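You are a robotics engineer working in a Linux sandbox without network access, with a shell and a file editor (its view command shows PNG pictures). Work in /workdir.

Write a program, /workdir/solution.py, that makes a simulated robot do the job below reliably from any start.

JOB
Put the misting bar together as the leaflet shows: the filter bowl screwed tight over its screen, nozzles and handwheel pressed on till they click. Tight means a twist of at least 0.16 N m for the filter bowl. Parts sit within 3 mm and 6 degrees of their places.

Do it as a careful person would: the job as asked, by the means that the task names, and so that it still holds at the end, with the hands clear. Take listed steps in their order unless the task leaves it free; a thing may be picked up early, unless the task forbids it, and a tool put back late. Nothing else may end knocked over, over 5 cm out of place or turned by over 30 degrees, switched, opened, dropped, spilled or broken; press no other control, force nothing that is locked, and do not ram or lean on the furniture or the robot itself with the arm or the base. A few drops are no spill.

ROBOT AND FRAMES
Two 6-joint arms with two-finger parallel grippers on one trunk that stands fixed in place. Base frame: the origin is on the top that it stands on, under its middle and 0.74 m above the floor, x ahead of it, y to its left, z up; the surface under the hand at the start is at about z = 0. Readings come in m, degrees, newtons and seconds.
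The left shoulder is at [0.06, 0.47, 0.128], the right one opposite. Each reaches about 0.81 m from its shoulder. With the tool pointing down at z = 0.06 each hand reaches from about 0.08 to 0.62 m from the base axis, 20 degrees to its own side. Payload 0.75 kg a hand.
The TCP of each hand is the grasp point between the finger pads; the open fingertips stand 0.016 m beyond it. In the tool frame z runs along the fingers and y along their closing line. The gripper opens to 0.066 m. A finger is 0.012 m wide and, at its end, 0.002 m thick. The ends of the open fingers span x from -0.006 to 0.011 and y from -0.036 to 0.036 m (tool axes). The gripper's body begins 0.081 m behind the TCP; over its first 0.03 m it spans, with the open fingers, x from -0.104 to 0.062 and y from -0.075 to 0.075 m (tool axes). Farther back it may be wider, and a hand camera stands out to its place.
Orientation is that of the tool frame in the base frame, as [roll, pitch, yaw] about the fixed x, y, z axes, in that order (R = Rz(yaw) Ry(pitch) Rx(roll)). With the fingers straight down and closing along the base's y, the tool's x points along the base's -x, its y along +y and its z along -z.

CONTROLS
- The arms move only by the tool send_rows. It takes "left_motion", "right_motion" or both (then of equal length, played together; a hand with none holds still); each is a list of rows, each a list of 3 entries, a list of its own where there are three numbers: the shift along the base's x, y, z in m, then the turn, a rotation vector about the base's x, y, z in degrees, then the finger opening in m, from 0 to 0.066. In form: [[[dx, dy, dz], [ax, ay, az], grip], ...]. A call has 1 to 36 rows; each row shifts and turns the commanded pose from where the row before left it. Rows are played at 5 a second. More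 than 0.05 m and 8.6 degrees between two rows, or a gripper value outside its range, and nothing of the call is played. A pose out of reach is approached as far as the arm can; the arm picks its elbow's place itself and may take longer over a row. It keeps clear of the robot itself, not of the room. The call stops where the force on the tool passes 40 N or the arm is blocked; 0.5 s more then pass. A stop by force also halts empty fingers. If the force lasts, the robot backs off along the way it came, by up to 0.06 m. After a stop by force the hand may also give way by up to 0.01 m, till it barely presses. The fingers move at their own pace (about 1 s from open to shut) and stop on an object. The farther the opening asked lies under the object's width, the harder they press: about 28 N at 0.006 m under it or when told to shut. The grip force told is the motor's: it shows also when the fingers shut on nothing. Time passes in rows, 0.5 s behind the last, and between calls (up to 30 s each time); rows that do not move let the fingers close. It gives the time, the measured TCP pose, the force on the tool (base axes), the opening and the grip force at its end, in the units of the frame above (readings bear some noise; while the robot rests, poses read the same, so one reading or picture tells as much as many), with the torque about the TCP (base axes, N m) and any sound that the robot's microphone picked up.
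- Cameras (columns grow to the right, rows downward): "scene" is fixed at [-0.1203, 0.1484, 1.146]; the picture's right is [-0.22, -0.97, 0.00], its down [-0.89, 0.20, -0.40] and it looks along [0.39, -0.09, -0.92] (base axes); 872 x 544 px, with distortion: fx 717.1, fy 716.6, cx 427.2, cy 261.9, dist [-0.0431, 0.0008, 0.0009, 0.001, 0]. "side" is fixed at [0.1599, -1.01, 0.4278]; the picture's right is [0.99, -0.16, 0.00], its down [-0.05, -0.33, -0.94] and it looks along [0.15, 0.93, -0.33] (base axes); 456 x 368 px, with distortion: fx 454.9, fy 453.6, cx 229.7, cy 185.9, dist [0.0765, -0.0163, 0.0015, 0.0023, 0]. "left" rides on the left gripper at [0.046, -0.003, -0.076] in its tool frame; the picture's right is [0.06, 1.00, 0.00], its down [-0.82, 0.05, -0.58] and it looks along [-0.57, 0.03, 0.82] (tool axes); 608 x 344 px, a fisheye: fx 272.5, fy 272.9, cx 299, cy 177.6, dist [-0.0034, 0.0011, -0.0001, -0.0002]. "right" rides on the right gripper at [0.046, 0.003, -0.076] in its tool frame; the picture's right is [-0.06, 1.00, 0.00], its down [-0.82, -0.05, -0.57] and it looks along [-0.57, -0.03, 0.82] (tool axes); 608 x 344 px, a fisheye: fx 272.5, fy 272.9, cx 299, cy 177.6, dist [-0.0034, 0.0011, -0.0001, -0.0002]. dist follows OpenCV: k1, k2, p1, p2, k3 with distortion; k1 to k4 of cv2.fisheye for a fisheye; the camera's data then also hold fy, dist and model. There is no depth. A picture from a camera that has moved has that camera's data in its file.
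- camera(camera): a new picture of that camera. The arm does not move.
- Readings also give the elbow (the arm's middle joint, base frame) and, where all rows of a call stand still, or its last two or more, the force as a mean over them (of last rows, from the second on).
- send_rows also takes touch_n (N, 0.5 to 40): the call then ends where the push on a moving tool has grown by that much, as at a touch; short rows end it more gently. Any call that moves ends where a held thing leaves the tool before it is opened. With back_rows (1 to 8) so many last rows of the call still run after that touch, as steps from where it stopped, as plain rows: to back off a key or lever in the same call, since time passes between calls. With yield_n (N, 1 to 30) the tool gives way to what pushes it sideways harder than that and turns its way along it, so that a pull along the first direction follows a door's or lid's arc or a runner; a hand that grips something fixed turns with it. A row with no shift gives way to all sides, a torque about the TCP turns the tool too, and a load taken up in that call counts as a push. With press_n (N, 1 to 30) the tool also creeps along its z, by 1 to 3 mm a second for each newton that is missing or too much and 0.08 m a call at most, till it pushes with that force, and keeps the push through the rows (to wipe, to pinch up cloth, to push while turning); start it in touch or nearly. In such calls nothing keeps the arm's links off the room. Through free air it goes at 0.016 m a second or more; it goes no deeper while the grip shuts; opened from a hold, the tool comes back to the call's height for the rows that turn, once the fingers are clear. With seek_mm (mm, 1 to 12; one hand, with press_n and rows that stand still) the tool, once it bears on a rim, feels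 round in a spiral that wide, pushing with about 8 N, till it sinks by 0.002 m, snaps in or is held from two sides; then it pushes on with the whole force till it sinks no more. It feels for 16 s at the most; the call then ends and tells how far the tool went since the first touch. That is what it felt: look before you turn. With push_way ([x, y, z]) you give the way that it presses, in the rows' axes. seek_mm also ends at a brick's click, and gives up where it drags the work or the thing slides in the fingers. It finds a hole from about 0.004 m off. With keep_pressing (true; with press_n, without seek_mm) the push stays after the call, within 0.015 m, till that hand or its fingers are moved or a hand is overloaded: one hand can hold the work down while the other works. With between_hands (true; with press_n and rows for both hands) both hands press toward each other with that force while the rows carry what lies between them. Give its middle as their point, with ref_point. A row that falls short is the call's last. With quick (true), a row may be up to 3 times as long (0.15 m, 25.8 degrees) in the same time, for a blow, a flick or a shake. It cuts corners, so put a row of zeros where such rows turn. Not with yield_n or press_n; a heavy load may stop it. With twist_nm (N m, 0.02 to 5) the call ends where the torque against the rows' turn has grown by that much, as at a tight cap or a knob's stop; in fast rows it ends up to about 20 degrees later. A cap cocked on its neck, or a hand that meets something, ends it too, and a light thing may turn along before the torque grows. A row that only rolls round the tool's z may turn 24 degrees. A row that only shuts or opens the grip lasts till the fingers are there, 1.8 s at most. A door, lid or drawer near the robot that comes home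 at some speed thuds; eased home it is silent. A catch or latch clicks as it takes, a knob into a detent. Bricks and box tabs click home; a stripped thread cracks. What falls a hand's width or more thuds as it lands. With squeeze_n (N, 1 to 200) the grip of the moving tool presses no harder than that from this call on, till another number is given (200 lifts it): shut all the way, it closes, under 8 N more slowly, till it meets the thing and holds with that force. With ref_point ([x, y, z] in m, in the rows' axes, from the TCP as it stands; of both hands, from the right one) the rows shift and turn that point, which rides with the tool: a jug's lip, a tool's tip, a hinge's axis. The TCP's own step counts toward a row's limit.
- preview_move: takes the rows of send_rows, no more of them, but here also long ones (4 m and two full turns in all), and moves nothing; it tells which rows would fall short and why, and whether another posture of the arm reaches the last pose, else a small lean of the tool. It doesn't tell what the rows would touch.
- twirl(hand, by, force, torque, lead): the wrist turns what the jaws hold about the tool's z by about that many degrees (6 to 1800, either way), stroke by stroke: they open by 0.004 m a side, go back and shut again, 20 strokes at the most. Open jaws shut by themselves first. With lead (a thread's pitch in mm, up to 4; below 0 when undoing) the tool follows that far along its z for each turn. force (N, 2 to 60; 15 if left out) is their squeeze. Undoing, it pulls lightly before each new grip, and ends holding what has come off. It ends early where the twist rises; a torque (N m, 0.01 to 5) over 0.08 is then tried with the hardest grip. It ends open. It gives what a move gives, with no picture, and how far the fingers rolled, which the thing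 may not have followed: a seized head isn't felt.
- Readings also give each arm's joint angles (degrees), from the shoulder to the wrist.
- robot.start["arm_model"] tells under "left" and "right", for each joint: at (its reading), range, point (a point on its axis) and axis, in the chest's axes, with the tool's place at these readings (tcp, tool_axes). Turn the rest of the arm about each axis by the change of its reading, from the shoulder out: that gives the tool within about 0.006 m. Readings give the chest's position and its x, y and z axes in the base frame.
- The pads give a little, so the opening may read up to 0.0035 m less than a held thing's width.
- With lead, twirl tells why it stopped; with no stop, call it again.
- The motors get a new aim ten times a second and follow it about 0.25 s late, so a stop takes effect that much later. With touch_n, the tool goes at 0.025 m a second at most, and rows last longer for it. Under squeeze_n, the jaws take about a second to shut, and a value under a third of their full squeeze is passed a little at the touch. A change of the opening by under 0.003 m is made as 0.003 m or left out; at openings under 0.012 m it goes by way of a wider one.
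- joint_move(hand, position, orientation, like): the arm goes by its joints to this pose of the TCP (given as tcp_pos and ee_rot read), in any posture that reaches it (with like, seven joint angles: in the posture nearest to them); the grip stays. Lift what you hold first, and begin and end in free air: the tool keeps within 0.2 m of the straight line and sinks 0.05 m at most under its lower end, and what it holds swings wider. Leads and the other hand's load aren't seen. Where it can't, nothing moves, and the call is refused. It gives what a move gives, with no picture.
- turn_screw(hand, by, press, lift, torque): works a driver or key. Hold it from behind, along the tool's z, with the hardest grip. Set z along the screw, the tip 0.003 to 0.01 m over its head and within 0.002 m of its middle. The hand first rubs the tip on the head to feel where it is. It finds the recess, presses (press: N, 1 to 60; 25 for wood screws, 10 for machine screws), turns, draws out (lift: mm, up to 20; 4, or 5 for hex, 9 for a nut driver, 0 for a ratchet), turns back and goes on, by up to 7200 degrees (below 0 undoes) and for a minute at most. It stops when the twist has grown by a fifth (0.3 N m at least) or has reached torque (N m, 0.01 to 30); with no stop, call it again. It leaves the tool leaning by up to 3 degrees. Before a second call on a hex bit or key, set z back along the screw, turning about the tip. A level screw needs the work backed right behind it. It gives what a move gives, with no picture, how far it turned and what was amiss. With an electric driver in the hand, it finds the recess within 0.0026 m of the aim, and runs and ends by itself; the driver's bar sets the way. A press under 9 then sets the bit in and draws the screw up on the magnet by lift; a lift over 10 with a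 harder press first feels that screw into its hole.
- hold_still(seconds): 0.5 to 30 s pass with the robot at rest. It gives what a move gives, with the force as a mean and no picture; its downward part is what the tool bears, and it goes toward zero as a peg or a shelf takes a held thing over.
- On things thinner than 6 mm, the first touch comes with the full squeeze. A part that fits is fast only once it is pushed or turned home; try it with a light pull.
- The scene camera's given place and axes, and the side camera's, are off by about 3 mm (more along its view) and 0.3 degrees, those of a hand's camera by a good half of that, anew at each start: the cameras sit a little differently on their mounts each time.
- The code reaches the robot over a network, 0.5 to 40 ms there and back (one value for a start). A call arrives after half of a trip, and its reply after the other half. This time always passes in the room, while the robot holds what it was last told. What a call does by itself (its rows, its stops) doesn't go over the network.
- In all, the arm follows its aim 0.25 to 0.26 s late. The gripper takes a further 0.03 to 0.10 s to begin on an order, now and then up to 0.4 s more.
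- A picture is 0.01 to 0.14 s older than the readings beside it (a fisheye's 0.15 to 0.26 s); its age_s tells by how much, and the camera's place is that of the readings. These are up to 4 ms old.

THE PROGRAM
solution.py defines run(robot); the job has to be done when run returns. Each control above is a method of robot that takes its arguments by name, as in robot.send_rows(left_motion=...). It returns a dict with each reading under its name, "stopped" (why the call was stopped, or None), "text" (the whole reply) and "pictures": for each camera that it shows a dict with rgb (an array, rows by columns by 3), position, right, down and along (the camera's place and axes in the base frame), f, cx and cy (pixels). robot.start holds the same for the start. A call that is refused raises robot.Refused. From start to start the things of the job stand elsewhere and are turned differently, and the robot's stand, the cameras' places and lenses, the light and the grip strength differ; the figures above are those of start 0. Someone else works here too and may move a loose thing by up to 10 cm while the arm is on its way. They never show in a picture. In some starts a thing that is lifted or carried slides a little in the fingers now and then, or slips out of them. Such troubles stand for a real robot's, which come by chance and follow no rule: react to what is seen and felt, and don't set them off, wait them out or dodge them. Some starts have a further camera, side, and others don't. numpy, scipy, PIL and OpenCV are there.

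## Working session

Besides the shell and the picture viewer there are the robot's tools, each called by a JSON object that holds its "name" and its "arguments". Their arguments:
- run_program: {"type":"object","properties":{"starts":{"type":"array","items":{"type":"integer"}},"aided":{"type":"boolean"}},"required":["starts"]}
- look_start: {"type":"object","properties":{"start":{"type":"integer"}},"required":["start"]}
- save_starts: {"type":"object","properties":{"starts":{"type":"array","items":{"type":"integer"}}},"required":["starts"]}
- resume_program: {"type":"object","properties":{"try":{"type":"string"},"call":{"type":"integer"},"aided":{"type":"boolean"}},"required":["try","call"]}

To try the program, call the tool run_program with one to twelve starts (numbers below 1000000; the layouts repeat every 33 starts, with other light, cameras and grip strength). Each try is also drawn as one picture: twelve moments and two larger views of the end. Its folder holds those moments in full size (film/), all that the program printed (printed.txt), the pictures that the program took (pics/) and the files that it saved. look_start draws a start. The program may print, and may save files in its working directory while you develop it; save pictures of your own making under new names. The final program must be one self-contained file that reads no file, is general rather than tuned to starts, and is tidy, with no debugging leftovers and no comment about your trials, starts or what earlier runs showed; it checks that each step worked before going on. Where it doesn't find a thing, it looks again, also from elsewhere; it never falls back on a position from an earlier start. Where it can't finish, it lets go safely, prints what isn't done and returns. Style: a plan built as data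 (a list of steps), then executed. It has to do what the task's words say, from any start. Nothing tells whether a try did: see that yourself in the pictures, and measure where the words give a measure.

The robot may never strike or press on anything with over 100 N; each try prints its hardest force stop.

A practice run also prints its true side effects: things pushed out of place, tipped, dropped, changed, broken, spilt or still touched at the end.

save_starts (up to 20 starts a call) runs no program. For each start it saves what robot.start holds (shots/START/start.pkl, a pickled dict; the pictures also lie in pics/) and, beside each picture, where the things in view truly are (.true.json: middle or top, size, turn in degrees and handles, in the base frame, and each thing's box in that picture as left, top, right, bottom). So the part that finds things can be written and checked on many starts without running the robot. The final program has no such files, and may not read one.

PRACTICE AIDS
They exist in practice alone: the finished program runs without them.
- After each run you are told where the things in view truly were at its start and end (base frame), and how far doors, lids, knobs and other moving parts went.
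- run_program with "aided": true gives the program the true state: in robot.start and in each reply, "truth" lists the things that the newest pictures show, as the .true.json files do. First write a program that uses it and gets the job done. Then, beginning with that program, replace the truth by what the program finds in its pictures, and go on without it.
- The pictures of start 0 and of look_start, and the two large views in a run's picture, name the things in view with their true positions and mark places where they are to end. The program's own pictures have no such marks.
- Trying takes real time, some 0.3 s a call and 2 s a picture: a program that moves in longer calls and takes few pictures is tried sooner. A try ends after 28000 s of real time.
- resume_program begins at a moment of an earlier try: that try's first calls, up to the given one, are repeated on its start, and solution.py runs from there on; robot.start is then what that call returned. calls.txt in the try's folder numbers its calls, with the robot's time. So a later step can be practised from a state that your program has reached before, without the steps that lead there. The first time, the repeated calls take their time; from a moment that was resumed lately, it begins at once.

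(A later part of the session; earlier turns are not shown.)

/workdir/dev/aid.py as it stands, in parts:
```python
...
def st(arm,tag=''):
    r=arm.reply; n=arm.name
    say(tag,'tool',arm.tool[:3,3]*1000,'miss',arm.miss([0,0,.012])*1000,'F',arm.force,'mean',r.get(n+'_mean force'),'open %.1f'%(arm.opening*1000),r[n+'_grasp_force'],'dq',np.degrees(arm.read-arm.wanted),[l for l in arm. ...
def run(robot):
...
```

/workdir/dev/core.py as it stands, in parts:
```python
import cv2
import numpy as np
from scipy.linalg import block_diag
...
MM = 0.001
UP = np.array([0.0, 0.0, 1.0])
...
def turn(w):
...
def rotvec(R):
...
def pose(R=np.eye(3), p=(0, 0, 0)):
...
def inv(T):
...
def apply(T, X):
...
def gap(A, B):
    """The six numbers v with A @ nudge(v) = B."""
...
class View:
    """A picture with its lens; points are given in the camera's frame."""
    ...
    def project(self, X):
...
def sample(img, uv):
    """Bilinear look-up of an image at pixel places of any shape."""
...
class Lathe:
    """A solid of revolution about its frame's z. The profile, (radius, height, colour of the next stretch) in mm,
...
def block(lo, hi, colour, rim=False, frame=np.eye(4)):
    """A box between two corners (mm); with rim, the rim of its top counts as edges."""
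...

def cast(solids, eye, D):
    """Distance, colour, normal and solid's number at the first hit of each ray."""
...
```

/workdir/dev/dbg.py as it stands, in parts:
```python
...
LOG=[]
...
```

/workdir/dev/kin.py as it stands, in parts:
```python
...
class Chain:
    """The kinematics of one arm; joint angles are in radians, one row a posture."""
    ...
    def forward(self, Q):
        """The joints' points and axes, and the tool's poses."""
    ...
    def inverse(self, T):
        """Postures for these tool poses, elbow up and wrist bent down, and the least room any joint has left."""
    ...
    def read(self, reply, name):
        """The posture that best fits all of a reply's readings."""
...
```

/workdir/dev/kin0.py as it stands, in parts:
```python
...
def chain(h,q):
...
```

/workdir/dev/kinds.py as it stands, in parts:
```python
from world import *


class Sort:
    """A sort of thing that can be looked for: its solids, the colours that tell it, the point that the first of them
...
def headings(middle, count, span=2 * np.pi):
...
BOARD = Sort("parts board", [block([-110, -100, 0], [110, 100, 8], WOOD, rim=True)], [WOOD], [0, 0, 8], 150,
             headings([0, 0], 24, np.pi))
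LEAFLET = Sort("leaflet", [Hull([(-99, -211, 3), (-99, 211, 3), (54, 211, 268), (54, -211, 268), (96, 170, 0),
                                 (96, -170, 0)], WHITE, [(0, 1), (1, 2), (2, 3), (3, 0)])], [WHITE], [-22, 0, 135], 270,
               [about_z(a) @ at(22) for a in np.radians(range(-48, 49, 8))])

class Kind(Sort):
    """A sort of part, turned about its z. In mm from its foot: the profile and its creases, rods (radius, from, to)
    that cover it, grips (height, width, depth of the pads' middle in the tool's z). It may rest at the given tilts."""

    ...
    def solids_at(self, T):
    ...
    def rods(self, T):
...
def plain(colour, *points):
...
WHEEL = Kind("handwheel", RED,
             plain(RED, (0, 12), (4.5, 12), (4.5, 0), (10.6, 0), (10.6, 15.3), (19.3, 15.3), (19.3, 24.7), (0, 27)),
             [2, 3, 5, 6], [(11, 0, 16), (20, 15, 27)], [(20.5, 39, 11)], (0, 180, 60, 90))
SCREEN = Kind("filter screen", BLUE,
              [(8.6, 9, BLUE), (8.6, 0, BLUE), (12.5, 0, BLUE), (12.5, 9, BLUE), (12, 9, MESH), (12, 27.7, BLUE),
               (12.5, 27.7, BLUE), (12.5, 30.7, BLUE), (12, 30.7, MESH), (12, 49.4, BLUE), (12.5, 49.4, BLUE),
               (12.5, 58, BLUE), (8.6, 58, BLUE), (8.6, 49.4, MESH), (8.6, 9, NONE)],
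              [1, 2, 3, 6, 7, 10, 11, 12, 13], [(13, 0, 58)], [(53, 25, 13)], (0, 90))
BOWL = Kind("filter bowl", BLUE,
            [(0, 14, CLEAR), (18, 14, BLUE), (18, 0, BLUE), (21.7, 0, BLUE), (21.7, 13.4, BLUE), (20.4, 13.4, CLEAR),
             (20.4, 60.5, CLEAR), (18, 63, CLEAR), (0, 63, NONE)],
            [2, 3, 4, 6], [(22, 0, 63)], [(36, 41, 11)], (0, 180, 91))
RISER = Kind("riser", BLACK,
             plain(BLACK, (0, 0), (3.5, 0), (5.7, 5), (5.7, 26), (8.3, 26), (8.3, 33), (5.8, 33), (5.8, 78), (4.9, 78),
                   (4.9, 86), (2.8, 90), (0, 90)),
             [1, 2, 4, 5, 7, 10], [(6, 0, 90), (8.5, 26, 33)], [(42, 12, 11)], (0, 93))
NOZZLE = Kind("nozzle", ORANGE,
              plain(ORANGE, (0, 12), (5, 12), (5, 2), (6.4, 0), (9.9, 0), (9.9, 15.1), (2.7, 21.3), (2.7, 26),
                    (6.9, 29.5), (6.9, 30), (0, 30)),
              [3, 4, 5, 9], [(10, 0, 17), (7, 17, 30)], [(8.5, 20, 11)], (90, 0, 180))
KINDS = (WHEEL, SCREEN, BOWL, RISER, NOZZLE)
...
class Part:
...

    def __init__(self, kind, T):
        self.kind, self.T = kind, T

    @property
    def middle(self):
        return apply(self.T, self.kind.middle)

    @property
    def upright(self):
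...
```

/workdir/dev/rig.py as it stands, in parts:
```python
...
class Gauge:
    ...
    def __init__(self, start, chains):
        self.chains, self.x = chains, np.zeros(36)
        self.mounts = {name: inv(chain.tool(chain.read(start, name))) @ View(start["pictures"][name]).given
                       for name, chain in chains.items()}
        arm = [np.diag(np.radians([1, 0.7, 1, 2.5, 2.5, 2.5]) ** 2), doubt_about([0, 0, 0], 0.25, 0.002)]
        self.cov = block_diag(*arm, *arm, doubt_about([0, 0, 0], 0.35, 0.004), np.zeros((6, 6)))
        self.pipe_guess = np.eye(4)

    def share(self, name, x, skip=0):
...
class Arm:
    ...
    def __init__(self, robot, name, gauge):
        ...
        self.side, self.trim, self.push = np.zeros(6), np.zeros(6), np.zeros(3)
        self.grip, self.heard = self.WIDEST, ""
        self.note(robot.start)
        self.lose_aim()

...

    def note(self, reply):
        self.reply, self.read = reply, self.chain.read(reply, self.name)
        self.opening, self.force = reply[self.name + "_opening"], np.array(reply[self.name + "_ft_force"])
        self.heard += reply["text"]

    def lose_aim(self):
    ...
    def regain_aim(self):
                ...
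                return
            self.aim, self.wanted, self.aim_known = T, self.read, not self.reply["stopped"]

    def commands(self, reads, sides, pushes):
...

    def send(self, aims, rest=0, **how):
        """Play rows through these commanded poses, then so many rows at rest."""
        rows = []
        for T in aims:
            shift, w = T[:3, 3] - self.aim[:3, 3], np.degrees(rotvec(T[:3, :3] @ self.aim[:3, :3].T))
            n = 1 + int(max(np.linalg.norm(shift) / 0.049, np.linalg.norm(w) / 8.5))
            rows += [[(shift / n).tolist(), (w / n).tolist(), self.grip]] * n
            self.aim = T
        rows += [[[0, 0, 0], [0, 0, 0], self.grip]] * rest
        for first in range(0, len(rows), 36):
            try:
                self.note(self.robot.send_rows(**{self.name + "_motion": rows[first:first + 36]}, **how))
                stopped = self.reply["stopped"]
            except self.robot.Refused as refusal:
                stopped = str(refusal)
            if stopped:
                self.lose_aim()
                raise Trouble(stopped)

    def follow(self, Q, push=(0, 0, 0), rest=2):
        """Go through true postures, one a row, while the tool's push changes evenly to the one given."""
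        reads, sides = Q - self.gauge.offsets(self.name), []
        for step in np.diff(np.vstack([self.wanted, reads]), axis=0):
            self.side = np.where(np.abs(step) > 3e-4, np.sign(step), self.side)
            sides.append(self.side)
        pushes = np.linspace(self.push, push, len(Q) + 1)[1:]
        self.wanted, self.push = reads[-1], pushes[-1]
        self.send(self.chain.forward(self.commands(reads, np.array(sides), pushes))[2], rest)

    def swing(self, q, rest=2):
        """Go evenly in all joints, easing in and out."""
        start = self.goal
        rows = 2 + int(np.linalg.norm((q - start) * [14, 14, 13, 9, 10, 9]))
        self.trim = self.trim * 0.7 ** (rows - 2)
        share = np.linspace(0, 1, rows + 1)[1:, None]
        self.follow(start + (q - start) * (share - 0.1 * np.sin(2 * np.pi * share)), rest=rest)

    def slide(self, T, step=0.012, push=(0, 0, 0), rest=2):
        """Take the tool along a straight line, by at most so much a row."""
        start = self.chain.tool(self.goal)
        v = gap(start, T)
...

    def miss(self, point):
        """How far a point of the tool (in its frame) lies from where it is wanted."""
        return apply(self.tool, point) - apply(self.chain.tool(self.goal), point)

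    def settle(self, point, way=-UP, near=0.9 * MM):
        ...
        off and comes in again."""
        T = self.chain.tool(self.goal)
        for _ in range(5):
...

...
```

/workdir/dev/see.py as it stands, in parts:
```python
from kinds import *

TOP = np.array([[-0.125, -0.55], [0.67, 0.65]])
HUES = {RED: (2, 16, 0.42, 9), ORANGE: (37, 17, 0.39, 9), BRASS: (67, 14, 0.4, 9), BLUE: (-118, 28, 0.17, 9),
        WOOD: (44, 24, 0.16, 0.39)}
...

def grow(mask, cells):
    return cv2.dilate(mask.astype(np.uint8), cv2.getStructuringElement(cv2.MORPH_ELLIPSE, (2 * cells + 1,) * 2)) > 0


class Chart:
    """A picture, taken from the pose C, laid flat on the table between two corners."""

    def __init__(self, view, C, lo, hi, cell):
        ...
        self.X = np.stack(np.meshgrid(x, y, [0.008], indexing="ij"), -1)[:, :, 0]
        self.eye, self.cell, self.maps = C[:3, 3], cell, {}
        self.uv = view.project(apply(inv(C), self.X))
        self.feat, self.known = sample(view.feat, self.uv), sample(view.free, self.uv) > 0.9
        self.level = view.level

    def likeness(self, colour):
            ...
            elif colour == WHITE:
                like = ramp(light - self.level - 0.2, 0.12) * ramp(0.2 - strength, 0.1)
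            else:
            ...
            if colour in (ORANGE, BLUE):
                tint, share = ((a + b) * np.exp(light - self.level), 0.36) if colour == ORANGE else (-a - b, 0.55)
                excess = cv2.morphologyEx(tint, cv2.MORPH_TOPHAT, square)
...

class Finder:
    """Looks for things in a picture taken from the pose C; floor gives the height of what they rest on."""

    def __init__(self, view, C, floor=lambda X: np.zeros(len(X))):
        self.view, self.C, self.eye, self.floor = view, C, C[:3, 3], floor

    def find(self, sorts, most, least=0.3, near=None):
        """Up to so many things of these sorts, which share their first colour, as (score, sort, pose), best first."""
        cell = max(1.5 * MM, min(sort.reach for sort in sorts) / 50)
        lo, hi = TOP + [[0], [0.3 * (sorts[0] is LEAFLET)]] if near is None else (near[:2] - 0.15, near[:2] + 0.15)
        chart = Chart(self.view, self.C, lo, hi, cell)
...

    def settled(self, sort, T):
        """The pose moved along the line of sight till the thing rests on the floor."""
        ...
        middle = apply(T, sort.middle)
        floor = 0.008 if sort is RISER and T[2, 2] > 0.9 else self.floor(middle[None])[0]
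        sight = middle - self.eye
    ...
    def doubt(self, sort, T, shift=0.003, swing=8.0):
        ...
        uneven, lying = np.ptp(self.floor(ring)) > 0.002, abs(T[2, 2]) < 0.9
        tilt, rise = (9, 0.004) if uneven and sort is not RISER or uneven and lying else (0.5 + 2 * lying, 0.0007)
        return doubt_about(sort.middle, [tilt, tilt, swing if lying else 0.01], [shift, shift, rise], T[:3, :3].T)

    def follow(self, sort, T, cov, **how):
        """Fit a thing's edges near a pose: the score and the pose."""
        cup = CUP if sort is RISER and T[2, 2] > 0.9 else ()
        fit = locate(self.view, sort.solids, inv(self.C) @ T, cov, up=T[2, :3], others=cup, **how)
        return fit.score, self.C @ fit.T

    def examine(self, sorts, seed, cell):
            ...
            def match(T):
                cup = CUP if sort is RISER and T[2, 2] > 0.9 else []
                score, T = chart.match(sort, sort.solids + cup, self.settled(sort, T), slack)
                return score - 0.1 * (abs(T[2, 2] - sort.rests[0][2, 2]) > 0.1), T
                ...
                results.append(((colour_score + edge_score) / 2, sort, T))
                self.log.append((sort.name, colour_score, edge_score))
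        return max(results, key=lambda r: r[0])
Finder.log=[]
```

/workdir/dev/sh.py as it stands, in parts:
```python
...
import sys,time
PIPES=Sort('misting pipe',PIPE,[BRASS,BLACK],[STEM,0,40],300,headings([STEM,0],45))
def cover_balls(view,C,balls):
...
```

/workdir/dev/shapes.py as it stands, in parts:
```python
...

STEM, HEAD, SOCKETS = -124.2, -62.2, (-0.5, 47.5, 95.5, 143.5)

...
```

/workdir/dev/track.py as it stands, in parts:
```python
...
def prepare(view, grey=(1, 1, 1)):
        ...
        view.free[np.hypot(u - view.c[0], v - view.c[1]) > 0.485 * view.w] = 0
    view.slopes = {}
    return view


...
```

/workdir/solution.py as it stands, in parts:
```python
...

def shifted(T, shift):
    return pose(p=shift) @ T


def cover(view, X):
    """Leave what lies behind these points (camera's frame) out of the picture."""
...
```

View /workdir/dev/a.png

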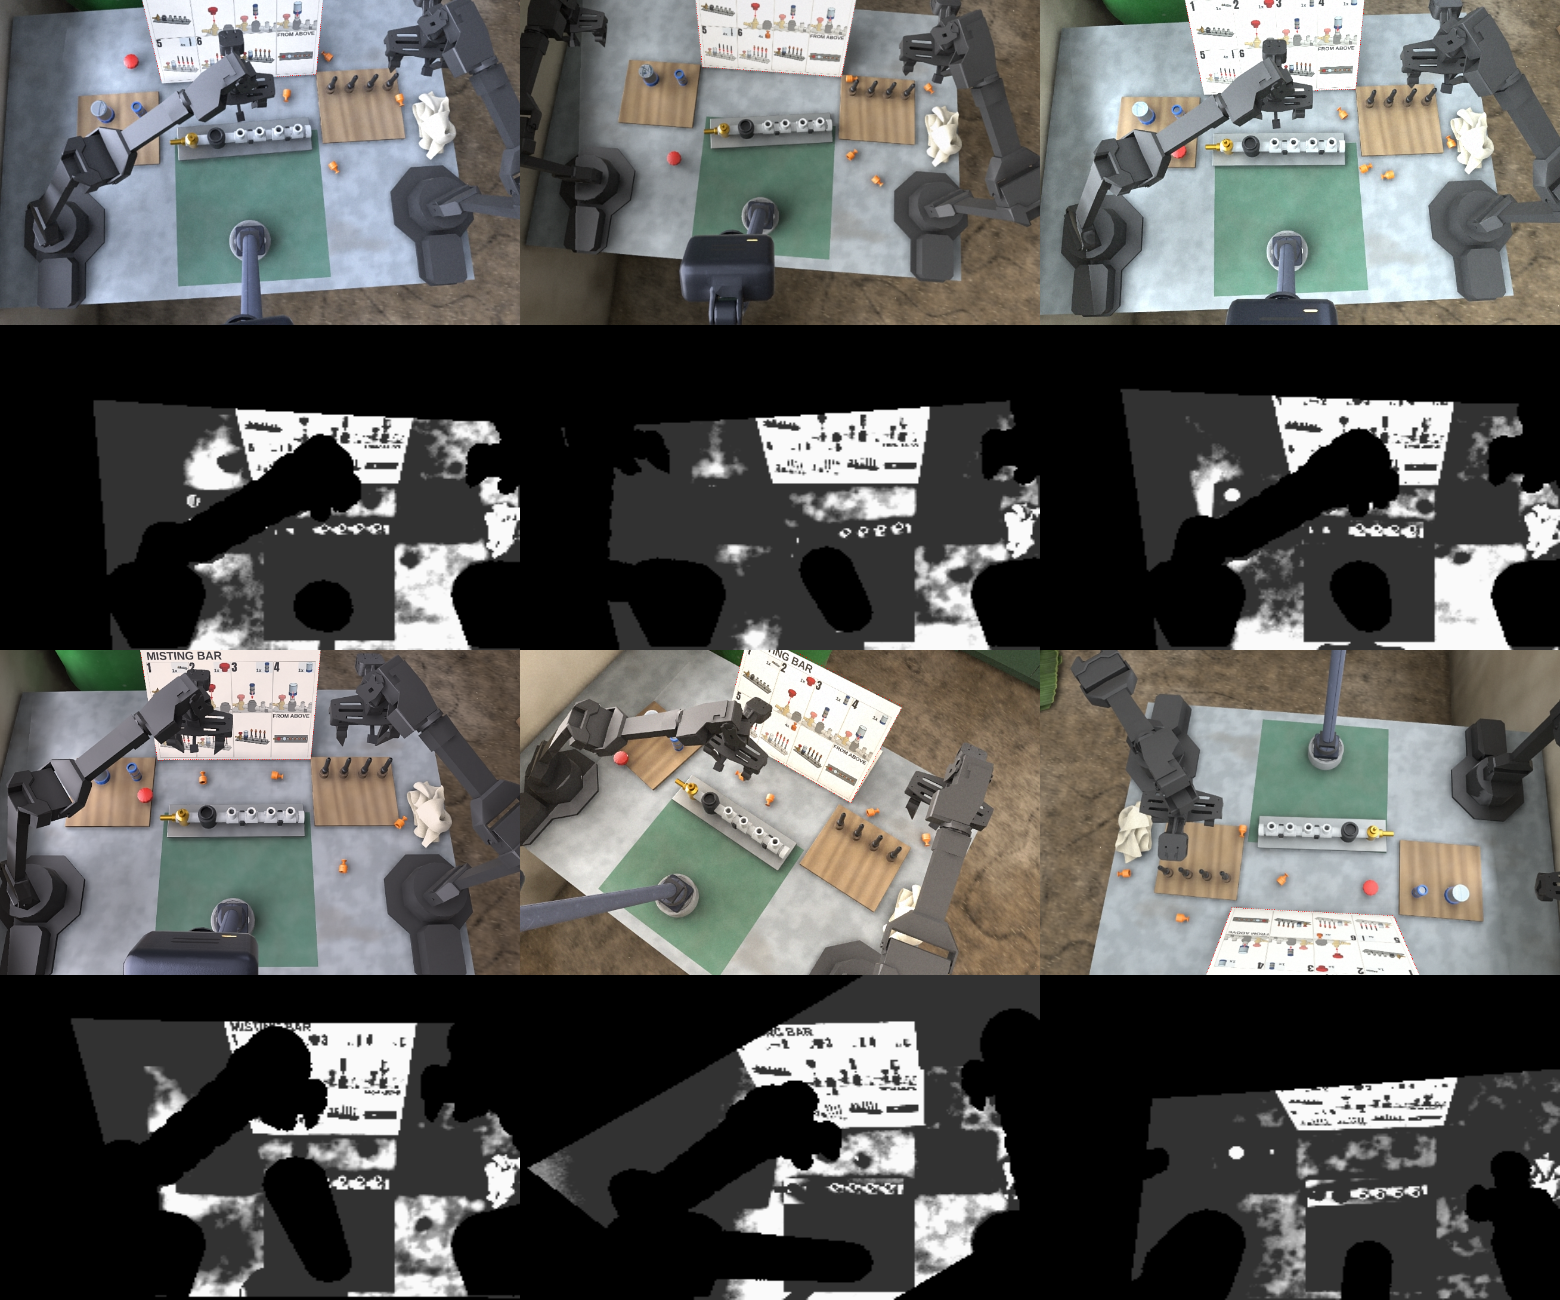

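```bash
cd /workdir/dev; mkdir -p old; cp bench.py grasp.py rig.py kinds.py see.py old/; python3 - <<'EOF'
s=open('track.py').read()
s=s.replace("    view.slopes = {}\n","    view.slopes = {}\n    view.level, view.white = np.percentile(view.feat[..., 0], (60, 98))\n")
open('track.py','w').write(s)

s=open('rig.py').read()
s=s.replace('''        arm = [np.diag(np.radians([1, 0.7, 1, 2.5, 2.5, 2.5]) ** 2), doubt_about([0, 0, 0], 0.25, 0.002)]
        self.cov = block_diag(*arm, *arm, doubt_about([0, 0, 0], 0.35, 0.004), np.zeros((6, 6)))
        self.pipe_guess = np.eye(4)
''','''        arm = [np.diag(np.radians([1, 0.7, 1, 2.5, 2.5, 2.5]) ** 2), doubt_about([0, 0, 0], 0.25, 0.002)]
        self.cov = block_diag(*arm, *arm, doubt_about([0, 0, 0], 0.35, 0.004), np.zeros((6, 6)))
        self.pipe_guess = None
''')
s=s.replace("        self.grip, self.heard = self.WIDEST, \"\"\n","        self.grip, self.clicks, self.other, self.held = self.WIDEST, 0, None, None\n")
s=s.replace('''        self.opening, self.force = reply[self.name + "_opening"], np.array(reply[self.name + "_ft_force"])
        self.heard += reply["text"]
''','''        self.opening = reply[self.name + "_opening"]
        self.clicks += any(line.startswith("heard") and ("snap" in line or "click" in line)
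                           for line in reply["text"].splitlines())
        said(self)  #dbg
''')
s=s.replace('''            self.aim, self.wanted, self.aim_known = T, self.read, not self.reply["stopped"]
''','''            self.aim, self.wanted, self.aim_known = T, self.read, True
            self.check(self.reply["stopped"])

    def check(self, stopped):
        """A stop sets the commanded poses of both arms to the measured ones."""
        if stopped:
            self.other.read = self.other.chain.read(self.reply, self.other.name)
            self.lose_aim()
            self.other.lose_aim()
            raise Trouble(stopped)
''')
a=s.index('    def send('); b=s.index('    def swing(')
s=s[:a]+'''    def send(self, aims, rest=0, **how):
        """Play rows through these commanded poses, then so many rows at rest. Rows count to a tenth of a millimetre."""
        rows = []
        for T in aims:
            v = gap(self.aim, T)
            for left in range(1 + int(max(np.linalg.norm(v[3:]) / 0.049, np.linalg.norm(v[:3]) / 0.148)), 0, -1):
                shift = np.round((T[:3, 3] - self.aim[:3, 3]) / left, 4)
                w = np.round(np.degrees(rotvec(T[:3, :3] @ self.aim[:3, :3].T)) / left, 2)
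                rows.append([shift.tolist(), w.tolist(), self.grip])
                self.aim = pose(turn(np.radians(w)) @ self.aim[:3, :3], self.aim[:3, 3] + shift)
        rows += [[[0, 0, 0], [0, 0, 0], self.grip]] * rest
        for first in range(0, len(rows), 36):
            try:
                self.note(self.robot.send_rows(**{self.name + "_motion": rows[first:first + 36]}, **how))
            except self.robot.Refused as refusal:
                self.check(str(refusal))
            self.check(self.reply["stopped"])

    def follow(self, Q, push=(0, 0, 0), rest=2, **how):
        """Go through true postures, one a row, while the tool's push changes evenly to the one given."""
        reads, sides = Q - self.gauge.offsets(self.name), []
        for step in np.diff(np.vstack([self.wanted, reads]), axis=0):
            self.side = np.where(np.abs(step) > 3e-4, np.sign(step), self.side)
            sides.append(self.side)
        pushes = np.linspace(self.push, push, len(Q) + 1)[1:]
        self.wanted, self.push = reads[-1], pushes[-1]
        self.send(self.chain.forward(self.commands(reads, np.array(sides), pushes))[2], rest, **how)

    def roll(self, degrees, step=8.0, **how):
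        """Turn the wrist about the tool's z, keeping the push."""
        change = np.eye(6)[5] * self.chain.sense * np.radians(degrees)
        shares = np.linspace(0, 1, 2 + int(abs(degrees) / step))[1:, None]
        self.follow(self.goal + change * shares, self.push, **how)

'''+s[b:]
s=s.replace('''    def note(self, reply):''','''    @property
    def target(self):
        return self.chain.tool(self.goal)

    def note(self, reply):''').replace("start = self.chain.tool(self.goal)","start = self.target").replace("T = self.chain.tool(self.goal)","T = self.target").replace("apply(self.chain.tool(self.goal), point)","apply(self.target, point)")
s=s.replace("from world import *\n","from world import *\nfrom log import *\n")
open('rig.py','w').write(s)

s=open('kinds.py').read()
s=s.replace("that cover it, grips (height, width, depth of the pads' middle in the tool's z). It may rest at the given tilts.","that cover it, and its grips. It may rest at the given tilts, most likely at the first.")
s=s.replace("class Kind(Sort):",'''Grip = namedtuple("Grip", "height width slants depth", defaults=[11])


class Kind(Sort):''')
s=s.replace("[(20.5, 39, 11)]","[Grip(20.5, 39, (0, 90)), Grip(6, 21, (150, 180))]").replace("[(53, 25, 13)]","[Grip(53, 25, (0, 110), 13)]").replace("[(36, 41, 11)]","[Grip(36, 41, (0, 110)), Grip(6, 43, (150, 180))]").replace("[(42, 12, 11)]","[Grip(42, 11.6, (0, 110))]").replace("[(8.5, 20, 11)]","[Grip(8.5, 20, (0, 135))]")
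s=s.replace('''    def __init__(self, kind, T):
        self.kind, self.T = kind, T
''','''    def __init__(self, kind, T, score=1.0):
        self.kind, self.T, self.score, self.grip = kind, T, score, kind.grips[0]
''')
open('kinds.py','w').write(s)
s=open('core.py').read()
s=s.replace("import cv2\n","from collections import namedtuple\n\nimport cv2\n",1)
open('core.py','w').write(s)

s=open('see.py').read()
s=s.replace("light - self.level - 0.2, 0.12","light - self.view.white + 0.17, 0.12").replace("light - self.level)","light - self.view.level)").replace("        self.level = view.level\n","").replace("self.eye, self.cell, self.maps = C[:3, 3], cell, {}","self.view, self.eye, self.cell, self.maps = view, C[:3, 3], cell, {}")
s=s.replace("                self.log.append((sort.name, colour_score, edge_score))\n","                TRACE.append((sort.name, round(T[2, 2], 1), round(colour_score, 2), round(edge_score, 2)))  #dbg\n").replace("Finder.log=[]\n","").replace("from kinds import *\n","from kinds import *\nfrom log import *\n")
s=s.replace('''def grow(mask, cells):''','''def shifted(T, shift):
    return pose(p=shift) @ T


def grow(mask, cells):''')
s=s.replace('''class Chart:''','''def pixel_rays(view):
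    """Rays through every third pixel, in the camera's frame."""
    if not hasattr(view, "coarse"):
        view.coarse = view.rays(np.stack(np.meshgrid(np.arange(1, view.w + 1, 3), np.arange(1, view.h + 1, 3)), -1))
    return view.coarse


def hide(view, solids=(), T=np.eye(4), balls=np.zeros((0, 4))):
    """Leave out of the picture what lies behind these solids and balls, whose frame is T in the camera's."""
    rays, eye = pixel_rays(view), inv(T)[:3, 3]
    D, way = rays.reshape(-1, 3) @ T[:3, :3], balls[:, :3] - eye
    hidden = np.isfinite(cast(solids, eye, D)[0])
    hidden |= (D @ way.T > np.sqrt(np.maximum((way ** 2).sum(1) - balls[:, 3] ** 2, 0))).any(1)
    view.free[grow(np.kron(hidden.reshape(rays.shape[:2]), np.ones((3, 3))), 3)[:view.h, :view.w]] = 0
    view.slopes.clear()


def hide_fingers(view, hulls):
    """The same for the fingers, given in the camera's frame, with a narrow margin."""
    for hull in hulls:
        a, b = (hull.corners[i] for i in np.triu_indices(len(hull.corners), 1))
        X = np.vstack([a + (b - a) * t for t in np.linspace(0, 1, 5)])
        outline = cv2.convexHull(view.project(X[X[:, 2] > 0]).round().astype(np.int32))
        cv2.fillConvexPoly(view.free, outline, 0)
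        cv2.polylines(view.free, [outline], True, 0, 4)
    view.slopes.clear()


def table_grey(view):
    """The colour in which a camera shows the grey table top."""
    D, eye = pixel_rays(view) @ view.given[:3, :3].T, view.given[:3, 3]
    seen = on_table(eye + D * eye[2] / np.maximum(-D[..., 2:], 1e-6))
    rgb = cv2.resize(view.img, seen.shape[::-1], interpolation=cv2.INTER_AREA)[seen]
    tints = (rgb + 1) / (rgb.mean(1, keepdims=True) + 1)
    grey = np.median(tints, 0)
    for _ in range(3):
        grey = np.median(tints[np.argsort(np.abs(tints - grey).sum(1))[:len(tints) // 2]], 0)
    return grey


class Chart:''')
s=s.replace("    def __init__(self, view, C, floor=lambda X: np.zeros(len(X))):","    def __init__(self, view, C, floor):")
s=s.replace("def find(self, sorts, most, least=0.3, near=None):","def find(self, sorts, most, least=0.4, near=None):")
s=s.replace("(near[:2] - 0.15, near[:2] + 0.15)","(near[:2] - NEAR, near[:2] + NEAR)").replace("HUES = {","NEAR = 0.14\nHUES = {")
s=s.replace('''    def follow(self, sort, T, cov, **how):
        """Fit a thing's edges near a pose: the score and the pose."""
        cup = CUP if sort is RISER and T[2, 2] > 0.9 else ()
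        fit = locate(self.view, sort.solids, inv(self.C) @ T, cov, up=T[2, :3], others=cup, **how)
''','''    def follow(self, sort, T, cov, others=None, **how):
        """Fit a thing's edges near a pose: the score and the pose."""
        others = cup_round(sort, T) if others is None else others
        fit = locate(self.view, sort.solids, inv(self.C) @ T, cov, up=T[2, :3], others=others, **how)
''')
s=s.replace("                cup = CUP if sort is RISER and T[2, 2] > 0.9 else []\n","").replace("sort.solids + cup,","sort.solids + cup_round(sort, T),")
s=s.replace("floor = 0.008 if sort is RISER and T[2, 2] > 0.9 else","floor = 0.008 if cup_round(sort, T) else")
s=s.replace("if uneven and sort is not RISER or uneven and lying else","if uneven and not cup_round(sort, T) else")
s=s.replace('''class Finder:''','''def cup_round(sort, T):
    """A riser stands only in a cup."""
    return CUP if sort is RISER and T[2, 2] > 0.9 else []


class Finder:''')
s=s.replace('''    def settled(self, sort, T):''','''    def cloth(self):
        """Rods over whatever large pale thing lies on the table."""
        chart = Chart(self.view, self.C, *TOP, 0.005)
        pale = cv2.blur(chart.likeness(WHITE), (7, 7)) > 0.5
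        X = chart.X[::4, ::4][pale[::4, ::4]]
        X = X + (self.eye - X) * 0.03 / self.eye[2]
        return [rod(12, -30, 20, pose(p=x)) for x in X] if len(X) < 150 else []

    def settled(self, sort, T):''')
open('see.py','w').write(s)
EOF
cat > log.py <<'EOF'
from core import *
import pickle, traceback, time, os
np.set_printoptions(linewidth=200,suppress=True,precision=2)
OUT=None; TRACE=[]; LOG=[]; T0=time.time(); NOW=[0]; TRUTH=[[]]
def say(*a):
    global OUT
    if OUT is None: OUT=open('out.txt','w')
    print('%4d'%NOW[0],*[round(float(x),2) if isinstance(x,(float,np.floating)) else x for x in a],file=OUT,flush=True)
def said(arm):
    r=arm.reply; NOW[0]=r['time_s']
    for l in r['text'].split('\n'):
        if l.startswith('heard'): say('   ',l)
def mm(v): return v*np.repeat([57.3,1000],3)
def st(arm,tag=''):
    r=arm.reply; n=arm.name
    say('   ',tag,'miss',arm.miss([0,0,.012])*1000,'F',np.array(r.get(n+'_mean force',r[n+'_ft_force'])),'open %.1f'%(arm.opening*1000),r[n+'_grasp_force'])
def keep(tag,view,b,*things):
    LOG.append(dict(tag=tag,t=NOW[0],name=view.name,pic=dict(rgb=cv2.imencode('.png',view.rgb)[1],f=view.f[0],fy=view.f[1],cx=view.c[0],cy=view.c[1],dist=view.dist[:5],model='fisheye' if view.fisheye else '',right=view.given[:3,0],down=view.given[:3,1],along=view.given[:3,2],position=view.given[:3,3]),
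        cam=b.gauge.camera(view),mount=b.gauge.mount(view.name) if view.name!='scene' else None,pipe=b.gauge.pipe(),opening={a.name:a.opening for a in b.arms},free=cv2.imencode('.png',view.free.astype('uint8'))[1],grey=b.greys[view.name],
        boards=list(b.boards),things=[(k.name,T.copy()) for k,T in things]))
    return '#%d'%(len(LOG)-1)
def dump(): pickle.dump(LOG,open('log.pkl','wb'))
def where(part): return '%s %s tilt %.0f head %.0f sc %.2f'%(part.kind.name[-6:],(part.middle*1000).round(1),np.degrees(np.arccos(np.clip(part.T[2,2],-1,1))),np.degrees(np.arctan2(part.T[1,2],part.T[0,2])),part.score)
EOF
cat > bench.py <<'EOF'
from rig import *
from see import *

PARKED = np.radians([0, -25, 95, 0, 80, 0])
CLUTTER = Prism([-2000, -2000, -500], [2000, 2000, 65])
STOCK = {WHEEL: 1, SCREEN: 1, BOWL: 1, RISER: 4, NOZZLE: 4}


def pointing(heading, lean=0.0, cant=0.0):
    """The tool's axes: fingers down, leant toward the heading and canted sideways (degrees), its camera beyond."""
    return Rotation.from_euler("ZYX", [heading, -lean, cant], degrees=True).as_matrix() @ np.diag([-1.0, 1, -1])


class Bench:
    """What is known of the table and the arms, and how to move there."""

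    def __init__(self, robot):
        self.robot, self.rng = robot, np.random.default_rng(0)
        self.gauge = Gauge(robot.start, {name: Chain(robot.start, name) for name in HANDS})
        self.arms = left, right = [Arm(robot, name, self.gauge) for name in HANDS]
        left.other, right.other = right, left
        self.greys = {name: table_grey(View(robot.start["pictures"][name])) for name in HANDS + ("scene",)}
        self.leaflet, self.boards, self.cups, self.cloth, self.loose = None, [], [], [], []
        self.fitted, self.home = {}, set()

    @property
    def floors(self):
        plate = [] if self.gauge.pipe_guess is None else [Prism([-168, -45, 0], [183, 45, 8], self.gauge.pipe())]
        return [TABLE] + plate + [Prism([-110, -100, 0], [110, 100, 8], T) for T in self.boards]

    def floor(self, X):
        """The height of the table, board or plate under some points."""
        return 0.008 * np.any([floor.distance(X * [1, 1, 0] + UP * 0.004) < 0 for floor in self.floors], 0)

    def pipe_solids(self):
        return PIPE + [solid for part in self.fitted.values() for solid in part.kind.solids_at(part.T)]

    def things(self, but=None):
        """All that stands on the floors; but is a loose part or a seat to leave out."""
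        things = FIXTURES + self.cups + [r for part in self.loose if part is not but for r in part.kind.rods(part.T)]
        if self.leaflet is not None:
            face = self.leaflet @ at(-101) @ pose(turn([0, np.pi / 6, 0]))
            things += [Prism([0, -213, 0], [170, 213, 312], face)]
        if self.gauge.pipe_guess is not None:
            T = self.gauge.pipe()
            things += [Prism([-182, -17, 0], [180, 17, 46], T), rod(16, 0, 55, T @ at(STEM)), rod(9, 0, 80, T @ at(STEM)),
                       rod(23, 0, 68, T @ at(HEAD))] + [rod(11, 0, 71, T @ at(x)) for x in SOCKETS]
            things += [r for seat, part in self.fitted.items() if seat is not but for r in part.kind.rods(T @ part.T)]
        return things

    def obstacles(self, arm, but=None, parked=False):
        """The things and the other arm, as it stands or else parked."""
        other = arm.other
        balls = hand_balls(0)[:16] if parked or np.abs(other.goal - PARKED).max() < 0.2 else self.load(other)
        limbs = arm_balls(other.chain, PARKED if parked else other.q, balls)[0]
        return self.things(but) + [rod(r, -r, r, at(x, y, z)) for x, y, z, r in limbs / MM] + stand(other.chain)

    def load(self, arm):
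        """Balls for the gripper and what it holds."""
        return np.vstack([hand_balls(arm.opening)] + ([arm.held.kind.balls(arm.held.T)] if arm.held else []))

    def room(self, arm, Q, balls, obstacles):
        """The arm's clearance in each posture, with these balls on its tool."""
        body = arm_balls(arm.chain, Q, balls)
        own = np.linalg.norm(body[:, 13:29, None, :3] - body[:, None, :9, :3], axis=3) - body[:, 13:29, None, 3] - 0.03
        return np.minimum.reduce([clearance(body, obstacles), clearance(body[:, 9:], stand(arm.chain)), own.min((1, 2))])

    def travel(self, arm, goal):
        """Go to a posture through free air."""
        balls, obstacles = self.load(arm), self.obstacles(arm) + self.floors
        ends = np.array([arm.goal, goal])
        lists = (obstacles, [CLUTTER])
        at_ends = [self.room(arm, ends, balls, things) for things in lists]

        def is_free(a, b):
            Q = np.linspace(a, b, 3 + int(np.abs(b - a).max() / 0.03))
            away = np.linalg.norm((Q[:, None] - ends) * [1, 1, 1, 0.5, 0.5, 0.25], axis=2)
            return all((self.room(arm, Q, balls, things) >= np.minimum(0.02, (room + 0.06 * away).min(1) - slack)).all()
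                       for things, room, slack in zip(lists, at_ends, (MM, 0.01)))

        path = ends if is_free(*ends) else None
        for _ in range(3 if path is None else 0):
            lifts = [shifted(T, UP * h) for T in arm.chain.forward(ends)[2] for h in (0.03, 0.07, 0.12, 0.18)]
            Q = np.vstack([arm.chain.inverse(lifts)[0], PARKED])
            pairs = self.rng.integers(len(Q), size=(2, 50))
            Q = np.vstack([Q, np.where(self.rng.random((50, 6)) < 0.5, Q[pairs[0]], Q[pairs[1]])])
            Q = Q[(arm.chain.room(Q) > 0) & (self.room(arm, Q, balls, obstacles) > 0.01)]
            path = route(*ends, Q, is_free)
            if path is not None:
                break
        if path is None:
            raise Trouble("there is no free way for the %s arm" % arm.name)
        for i, q in enumerate(path):
            if i:
                arm.swing(q, rest=2 * (i == len(path) - 1 or not arm.aim_known))
            if not arm.aim_known and self.room(arm, arm.q, balls, obstacles)[0] > 0.015:
                arm.regain_aim()

    def lifted(self, arm, T, least=0.0):
        """The tool's pose raised, by at least so much, till it is in free air or nothing more is gained."""
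        heights, balls = np.arange(0, 0.145, 0.01), self.load(arm)
        ups = np.array([shifted(T, UP * h) for h in heights])
        Q, slack = arm.chain.inverse(ups)
        room = self.room(arm, Q, balls, self.obstacles(arm) + self.floors)
        worth = (np.minimum(room, 0.02) + 0.3 * np.minimum(clearance(carried(ups, balls), [CLUTTER]), 0.02)
                 + np.minimum(heights - least, 0) - 0.01 * heights)
        reached = (np.minimum.accumulate(slack) > min(slack[0], 0) - 0.02) & (np.abs(Q - Q[0]).max(1) < 1.2)
        return ups[np.where(reached, worth, -np.inf).argmax()]

    def rise(self, arm, least=0.0):
        T = self.lifted(arm, arm.target, least)
        if T[2, 3] > arm.target[2, 3] + MM:
            arm.slide(T)

    def reach(self, arm, T):
        """Bring the tool to a pose: up, across and down, with the other arm out of the way unless it holds a part."""
        if not arm.other.held:
            self.park(arm.other)
        self.rise(arm)
        above = self.lifted(arm, T)
        self.travel(arm, arm.chain.inverse(above)[0][0])
        if above[2, 3] > T[2, 3] + MM:
            arm.slide(T)

    def park(self, arm):
        if np.abs(arm.goal - PARKED).max() > 0.15:
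            self.rise(arm)
            self.travel(arm, PARKED)

    def viewpoint(self, arm, point, distance, twist=0, lean=0, cant=0):
        """A free pose of the tool, as near as may be to this twist, lean and cant, that has the point well in view."""
        way = point - arm.chain.shoulder
        heading = np.degrees(np.arctan2(way[1], way[0]))
        tries = np.array([(a, b, c, d) for a in (0, -25, 25, -50, 50, -90, 90) for b in (0, -15, 15, 30, 45)
                          for c in (0, -20, 20) for d in (0, 0.04, 0.09)])
        axes = [pointing(heading + twist + a, lean + b, cant + c) for a, b, c, _ in tries]
        T = np.array([pose(R, point - R @ [0.012, 0, distance + more]) for R, more in zip(axes, tries[:, 3])])
        Q, slack = arm.chain.inverse(T)
        room = self.room(arm, Q, self.load(arm), self.obstacles(arm, parked=True) + self.floors + [CLUTTER])
        cost = np.abs(tries) @ [0.005, 0.015, 0.015, 12] - 10 * room
        cost[(slack < 0.05) | (room < 0.012) | (np.abs(Q[:, 3]) > 2.4)] = np.inf
        return T[cost.argmin()] if np.isfinite(cost.min()) else None

    def nearest_arms(self, point):
        return sorted(self.arms, key=lambda arm: np.linalg.norm(point - arm.chain.shoulder))
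EOF
cat > look.py <<'EOF'
from bench import *

ROBOT_POST = [Lathe(plain(BLACK, (0, 0), (64, 0), (64, 30), (34, 60), (34, 800), (0, 800)))]
ARM_FOOT = plain(BLACK, (0, 0), (108, 0), (108, 16), (70, 16), (70, 165), (0, 165))
SURE = {RISER: 0.55, WHEEL: 0.45, SCREEN: 0.45, BOWL: 0.45, NOZZLE: 0.35}


def picture(bench, name):
    """A new picture, with the robot and the leaflet left out; a hand camera's own fingers stay in."""
    view = prepare(View(bench.robot.camera(camera=name)["pictures"][name]), bench.greys[name])
    view.name = name
    if name in HANDS:
        view.read = bench.gauge.chains[name].inverse(view.given @ inv(bench.gauge.mounts[name]))[0][0]
    solids, balls = list(ROBOT_POST), []
    for arm in bench.arms:
        foot = pose(p=arm.chain.shoulder * [1, 1, 0])
        solids += [Lathe(ARM_FOOT, foot), block([-175, -58, 0], [0, 58, 78], BLACK, frame=foot)]
        if arm.name != name and not (arm.held and name in HANDS):
            balls.append(arm_balls(arm.chain, arm.q, bench.load(arm))[0])
    hide(view, solids, inv(bench.gauge.camera(view)), np.vstack(balls + [np.zeros((0, 4))]))
    return view


def hand_picture(bench, arm, mount=False):
    """A hand camera's picture without its fingers, which may first serve to find how the camera is mounted."""
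    view = picture(bench, arm.name)
    if mount:
        bench.gauge.sight(view, fingers(arm.opening), lambda x: inv(bench.gauge.mount(arm.name, x)),
                          doubt_about([0, 0, 0], 0.15, 0.4 * MM), 0.4, up=-UP)
    hide_fingers(view, fingers(arm.opening, inv(bench.gauge.mount(arm.name))))
    return view


def look_at(bench, arms, point, distance, mount=False, **how):
    """A picture of a point by the first of these arms that can get one."""
    for arm in arms:
        T = bench.viewpoint(arm, point, distance, **how)
        if T is not None:
            bench.reach(arm, T)
            return hand_picture(bench, arm, mount)
    return None


def finder(bench, view):
    return Finder(view, bench.gauge.camera(view), bench.floor)


def sight_pipe(bench, view):
    """Learn from the pipe's edges in a picture, if they are about where they are expected."""
    gauge = bench.gauge
    eye = apply(inv(gauge.pipe()), gauge.camera(view)[:3, 3])
    T0 = inv(gauge.camera(view)) @ gauge.pipe()  #dbg
    fit = gauge.sight(view, bench.pipe_solids(), lambda x: inv(gauge.camera(view, x)) @ gauge.pipe(x),
                      doubt_about(eye, 0.08, 0.3 * MM), 0.45)
    say('    pipe', view.name, fit.score, fit.count, mm(gap(T0, fit.T)), keep('pipe', view, bench))  #dbg
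    return fit


def check_pipe(bench, view):
    """Follow the pipe from close by, allowing for it to have shifted a little."""
    for angle, shift in ((0.15, 0.5 * MM), (2, 6 * MM)):
        bench.gauge.loosen_pipe(angle, shift)
        fit = sight_pipe(bench, view)
        if fit.score >= 0.45 or fit.count < 30:
            return
    raise Trouble("the pipe is not where it was")


def find_pipe(bench, view):
    """Find the pipe anywhere in a picture."""
    colours = [BRASS, BLACK] + sorted({part.kind.colours[0] for part in bench.fitted.values()} & {RED, ORANGE})
    sort = Sort("misting pipe", bench.pipe_solids(), colours, [STEM, 0, 40], 300, headings([STEM, 0], 45))
    for _, _, T in finder(bench, view).find([sort], 1, 0.5):
        bench.gauge.loosen_pipe(2, 0.01, about_upright(T))
        return sight_pipe(bench, view).score >= 0.45
    return False


def about_upright(T):
    return shifted(about_z(np.arctan2(T[1, 0], T[0, 0])), T[:3, 3] * [1, 1, 0])


def find_leaflet(bench, view):
    for _, _, T in finder(bench, view).find([LEAFLET], 1, 0.6):
        bench.leaflet = T


def missing(bench, kind):
    """How many parts of a kind must lie about."""
    return STOCK[kind] - sum(part.kind is kind for part in [*bench.fitted.values(), *(arm.held for arm in bench.arms)] if part)


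def hide_known(bench, view):
    back = inv(bench.gauge.camera(view))
    hide(view, bench.pipe_solids()[1:], back @ bench.gauge.pipe())
    if bench.leaflet is not None:
        hide(view, LEAFLET.solids, back @ bench.leaflet)


def take_stock(bench, view, near=None):
    """Bring the list of loose parts up to date from a picture, all over or near a point."""
    look = finder(bench, view)
    for kinds in ([WHEEL], [SCREEN, BOWL], [RISER], [NOZZLE]):
        kinds = [kind for kind in kinds if missing(bench, kind)]
        if not kinds:
            continue
        found = [Part(kind, T, score) for score, kind, T in look.find(kinds, sum(map(STOCK.get, kinds)), 0.3, near)
                 if score > SURE[kind] and (not cup_round(kind, T) or bench.floor(T[None, :3, 3])[0] or not bench.boards)]
        for kind in kinds:
            old = [part for part in bench.loose if part.kind is kind]
            hidden = [part for part in old if not look.shows(part.middle, near)
                      and all(np.linalg.norm(part.middle - new.middle) > 0.015 for new in found)]
            new = sorted([part for part in found if part.kind is kind], key=lambda part: -part.score) + hidden
            bench.loose = [part for part in bench.loose if part not in old] + new[:missing(bench, kind)]
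    say('  stock', view.name, keep('stock', view, bench, *[(p.kind, p.T) for p in bench.loose]))  #dbg
    for p in bench.loose: say('     ', where(p)) if look.shows(p.middle, near) else 0  #dbg


def survey(bench):
    """Take stock of the whole table, with the arms out of the way."""
    if bench.leaflet is None:
        find_leaflet(bench, picture(bench, "scene"))
    for arm in bench.arms:
        bench.park(arm)
    view = picture(bench, "scene")
    find_leaflet(bench, view)
    if bench.gauge.pipe_guess is not None:
        bench.gauge.loosen_pipe(0.15, 0.5 * MM)
    if (bench.gauge.pipe_guess is None or sight_pipe(bench, view).score < 0.45) and not find_pipe(bench, view):
        if not any(find_pipe(bench, other) for other in sweep(bench, view)):
            raise Trouble("the pipe is not to be seen")
    hide_known(bench, view)
    look = finder(bench, view)
    bench.boards = [T for _, _, T in look.find([BOARD], 2, 0.55)] or bench.boards
    bench.cloth = look.cloth()
    take_stock(bench, view)
    return view


def sweep(bench, scene):
    """Hand cameras' pictures from all over the table, first of the places that the scene camera sees worst."""
    chart = Chart(scene, bench.gauge.camera(scene), [0.08, -0.53], [0.65, 0.6], 0.01)
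    points = np.array([(x, y, 0.01) for x in (0.17, 0.35, 0.53) for y in (-0.44, -0.22, 0, 0.22, 0.44)])
    hidden = [(~chart.known & (np.linalg.norm(chart.X - point, axis=2) < 0.13)).sum() for point in points]
    for point in points[np.argsort(hidden)[::-1]]:
        view = look_at(bench, [arm for arm in bench.nearest_arms(point) if not arm.held], point, 0.2)
        if view is not None:
            view.point = point
            yield view


def search(bench, kind):
    """Look for a loose part, from elsewhere too if the scene camera does not show one."""
    others = sweep(bench, survey(bench))
    while not any(part.kind is kind for part in bench.loose):
        view = next(others, None)
        if view is None:
            raise Trouble("no loose %s is to be seen" % kind.name)
        hide_known(bench, view)
        take_stock(bench, view, view.point)


def look_closely(bench, arm, part):
    """Look down on a loose part and its neighbours; the part of its kind that is now nearest to where it was."""
    point = part.middle
    view = look_at(bench, [arm, arm.other], point, 0.085 + 0.8 * part.kind.length)
    if view is None:
        return part
    hide_known(bench, view)
    look = finder(bench, view)
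    for i, T in enumerate(bench.boards):
        if np.linalg.norm(T[:3, 3] - point) < 0.2:
            score, T = look.follow(BOARD, T, look.doubt(BOARD, T, 0.0015, 2))
            bench.boards[i] = T if score > 0.6 else bench.boards[i]
    bench.loose.remove(part)
    take_stock(bench, view, point)
    nearby = [new for new in bench.loose if new.kind is part.kind and look.shows(new.middle, point)]
    if not nearby:
        raise Trouble("the %s is not where it was" % part.kind.name)
    return min(nearby, key=lambda new: np.linalg.norm(new.middle - point))


def calibrate(bench, name):
    """Learn an arm's zero errors from views of the pipe."""
    arm, side = bench.arms[HANDS.index(name)], 1 if name == "left" else -1
    before, good = (bench.gauge.x.copy(), bench.gauge.cov.copy()), 0
    toward = np.sign(apply(inv(bench.gauge.pipe()), arm.chain.shoulder)[0])
    for x, distance, twist, lean, cant in ((90, 0.17, 0, 0, 0), (110, 0.12, 60, 15, 0), (0, 0.13, 20, 45, 0),
                                           (60, 0.12, -50, 10, 15), (130, 0.1, 30, 0, -15)):
        point = apply(bench.gauge.pipe(), [toward * x * MM, 0, 0.06]) + bench.rng.normal(0, 0.005, 3)
        view = look_at(bench, [arm], point, distance, True, twist=side * twist, lean=lean, cant=side * cant)
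        good += view is not None and sight_pipe(bench, view).score > 0.6
    say('  offsets', name, np.degrees(bench.gauge.offsets(name)), good)  #dbg
    if good < 3:
        bench.gauge.x, bench.gauge.cov = before
        raise Trouble("the %s camera does not show the pipe plainly" % name)


def sight_held(bench, arm, view):
    """Fit the held part's pose in the hand to a picture; how far its foot was off. It may have slid between the pads."""
    part, mount = arm.held, bench.gauge.mount(arm.name)
    back, fits = inv(part.T), []
    for angles, shifts in (([0.5, 2.5, 1], [1, 0.3, 1]), ([1, 12, 2], [4, 0.4, 6])):
        cov = doubt_about(apply(back, PAD), angles, np.array(shifts) * MM, back[:3, :3])
        fits.append(locate(view, part.kind.solids, inv(mount) @ part.T, cov, up=(arm.tool @ part.T)[2, :3],
                           others=fingers(arm.opening, back)))
    fit = fits[int(fits[1].score > fits[0].score + 0.1)]
    say('    held', [(round(f.score, 2), f.count, (gap(pose(p=part.T[:3, 3]), mount @ f.T @ back @ pose(p=part.T[:3, 3])) * np.repeat([57.3, 1000], 3)).round(1).tolist()) for f in fits], keep('held', view, bench, (part.kind, arm.tool @ mount @ fit.T)))  #dbg
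    if fit.score > 0.3:
        part.T = mount @ fit.T
    hide(view, part.kind.solids, inv(mount) @ part.T)
    change = back @ part.T
    return np.linalg.norm(change[:3, 3]) + 0.04 * np.linalg.norm(change[:2, 2])


def sight_seat(bench, view, seat, high):
    """How well a picture shows the seat's part there, up to so much too high, and the part's pose from its seat."""
    pipe, kept = bench.gauge.pipe(), [part for other, part in bench.fitted.items() if other is not seat]
    cov = doubt_about([0, 0, 0], [1, 1, 0.01], np.array([0.5 * MM, 0.5 * MM, high / 2]))
    solids = PIPE + [solid for part in kept if part.kind is not SCREEN for solid in part.kind.solids_at(part.T)]
    others = [Moved(solid, inv(seat.T)) for solid in solids]
    score, T = finder(bench, view).follow(seat.kind, pipe @ seat.T @ at(z=high / MM / 4), cov, others)
    say('    seat', seat.name, score, mm(gap(pipe @ seat.T, T)), keep('seat', view, bench, (seat.kind, T)))  #dbg
    return score, inv(pipe @ seat.T) @ T
EOF
python3 - <<'EOF'
s=open('see.py').read()
s=s.replace('''    def cloth(self):''','''    def shows(self, point, near=None):
        """Whether a point is in view, and near enough to another to have been searched."""
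        inside = near is None or np.abs(point - near)[:2].max() < NEAR - 0.03
        return inside and sample(self.view.free, self.view.project(apply(inv(self.C), point[None])))[0] > 0.5

    def cloth(self):''')
open('see.py','w').write(s)
s=open('core.py').read()
s=s.replace('''def cast(solids''','''class Moved:
    """A solid as it is met by rays in another frame, in which its own lies at T."""

    def __init__(self, solid, T):
        self.solid, self.T = solid, T

    def hit(self, eye, D):
        dist, colour, normal = self.solid.hit(apply(inv(self.T), eye), D @ self.T[:3, :3])
        return dist, colour, normal @ self.T[:3, :3].T


def cast(solids''')
open('core.py','w').write(s)
s=open('shapes.py').read()
s=s.replace("STEM, HEAD, SOCKETS =","PAD = np.array([3, 0, 11]) * MM\nSTEM, HEAD, SOCKETS =")
open('shapes.py','w').write(s)
EOF
```

```text
(no output)
```

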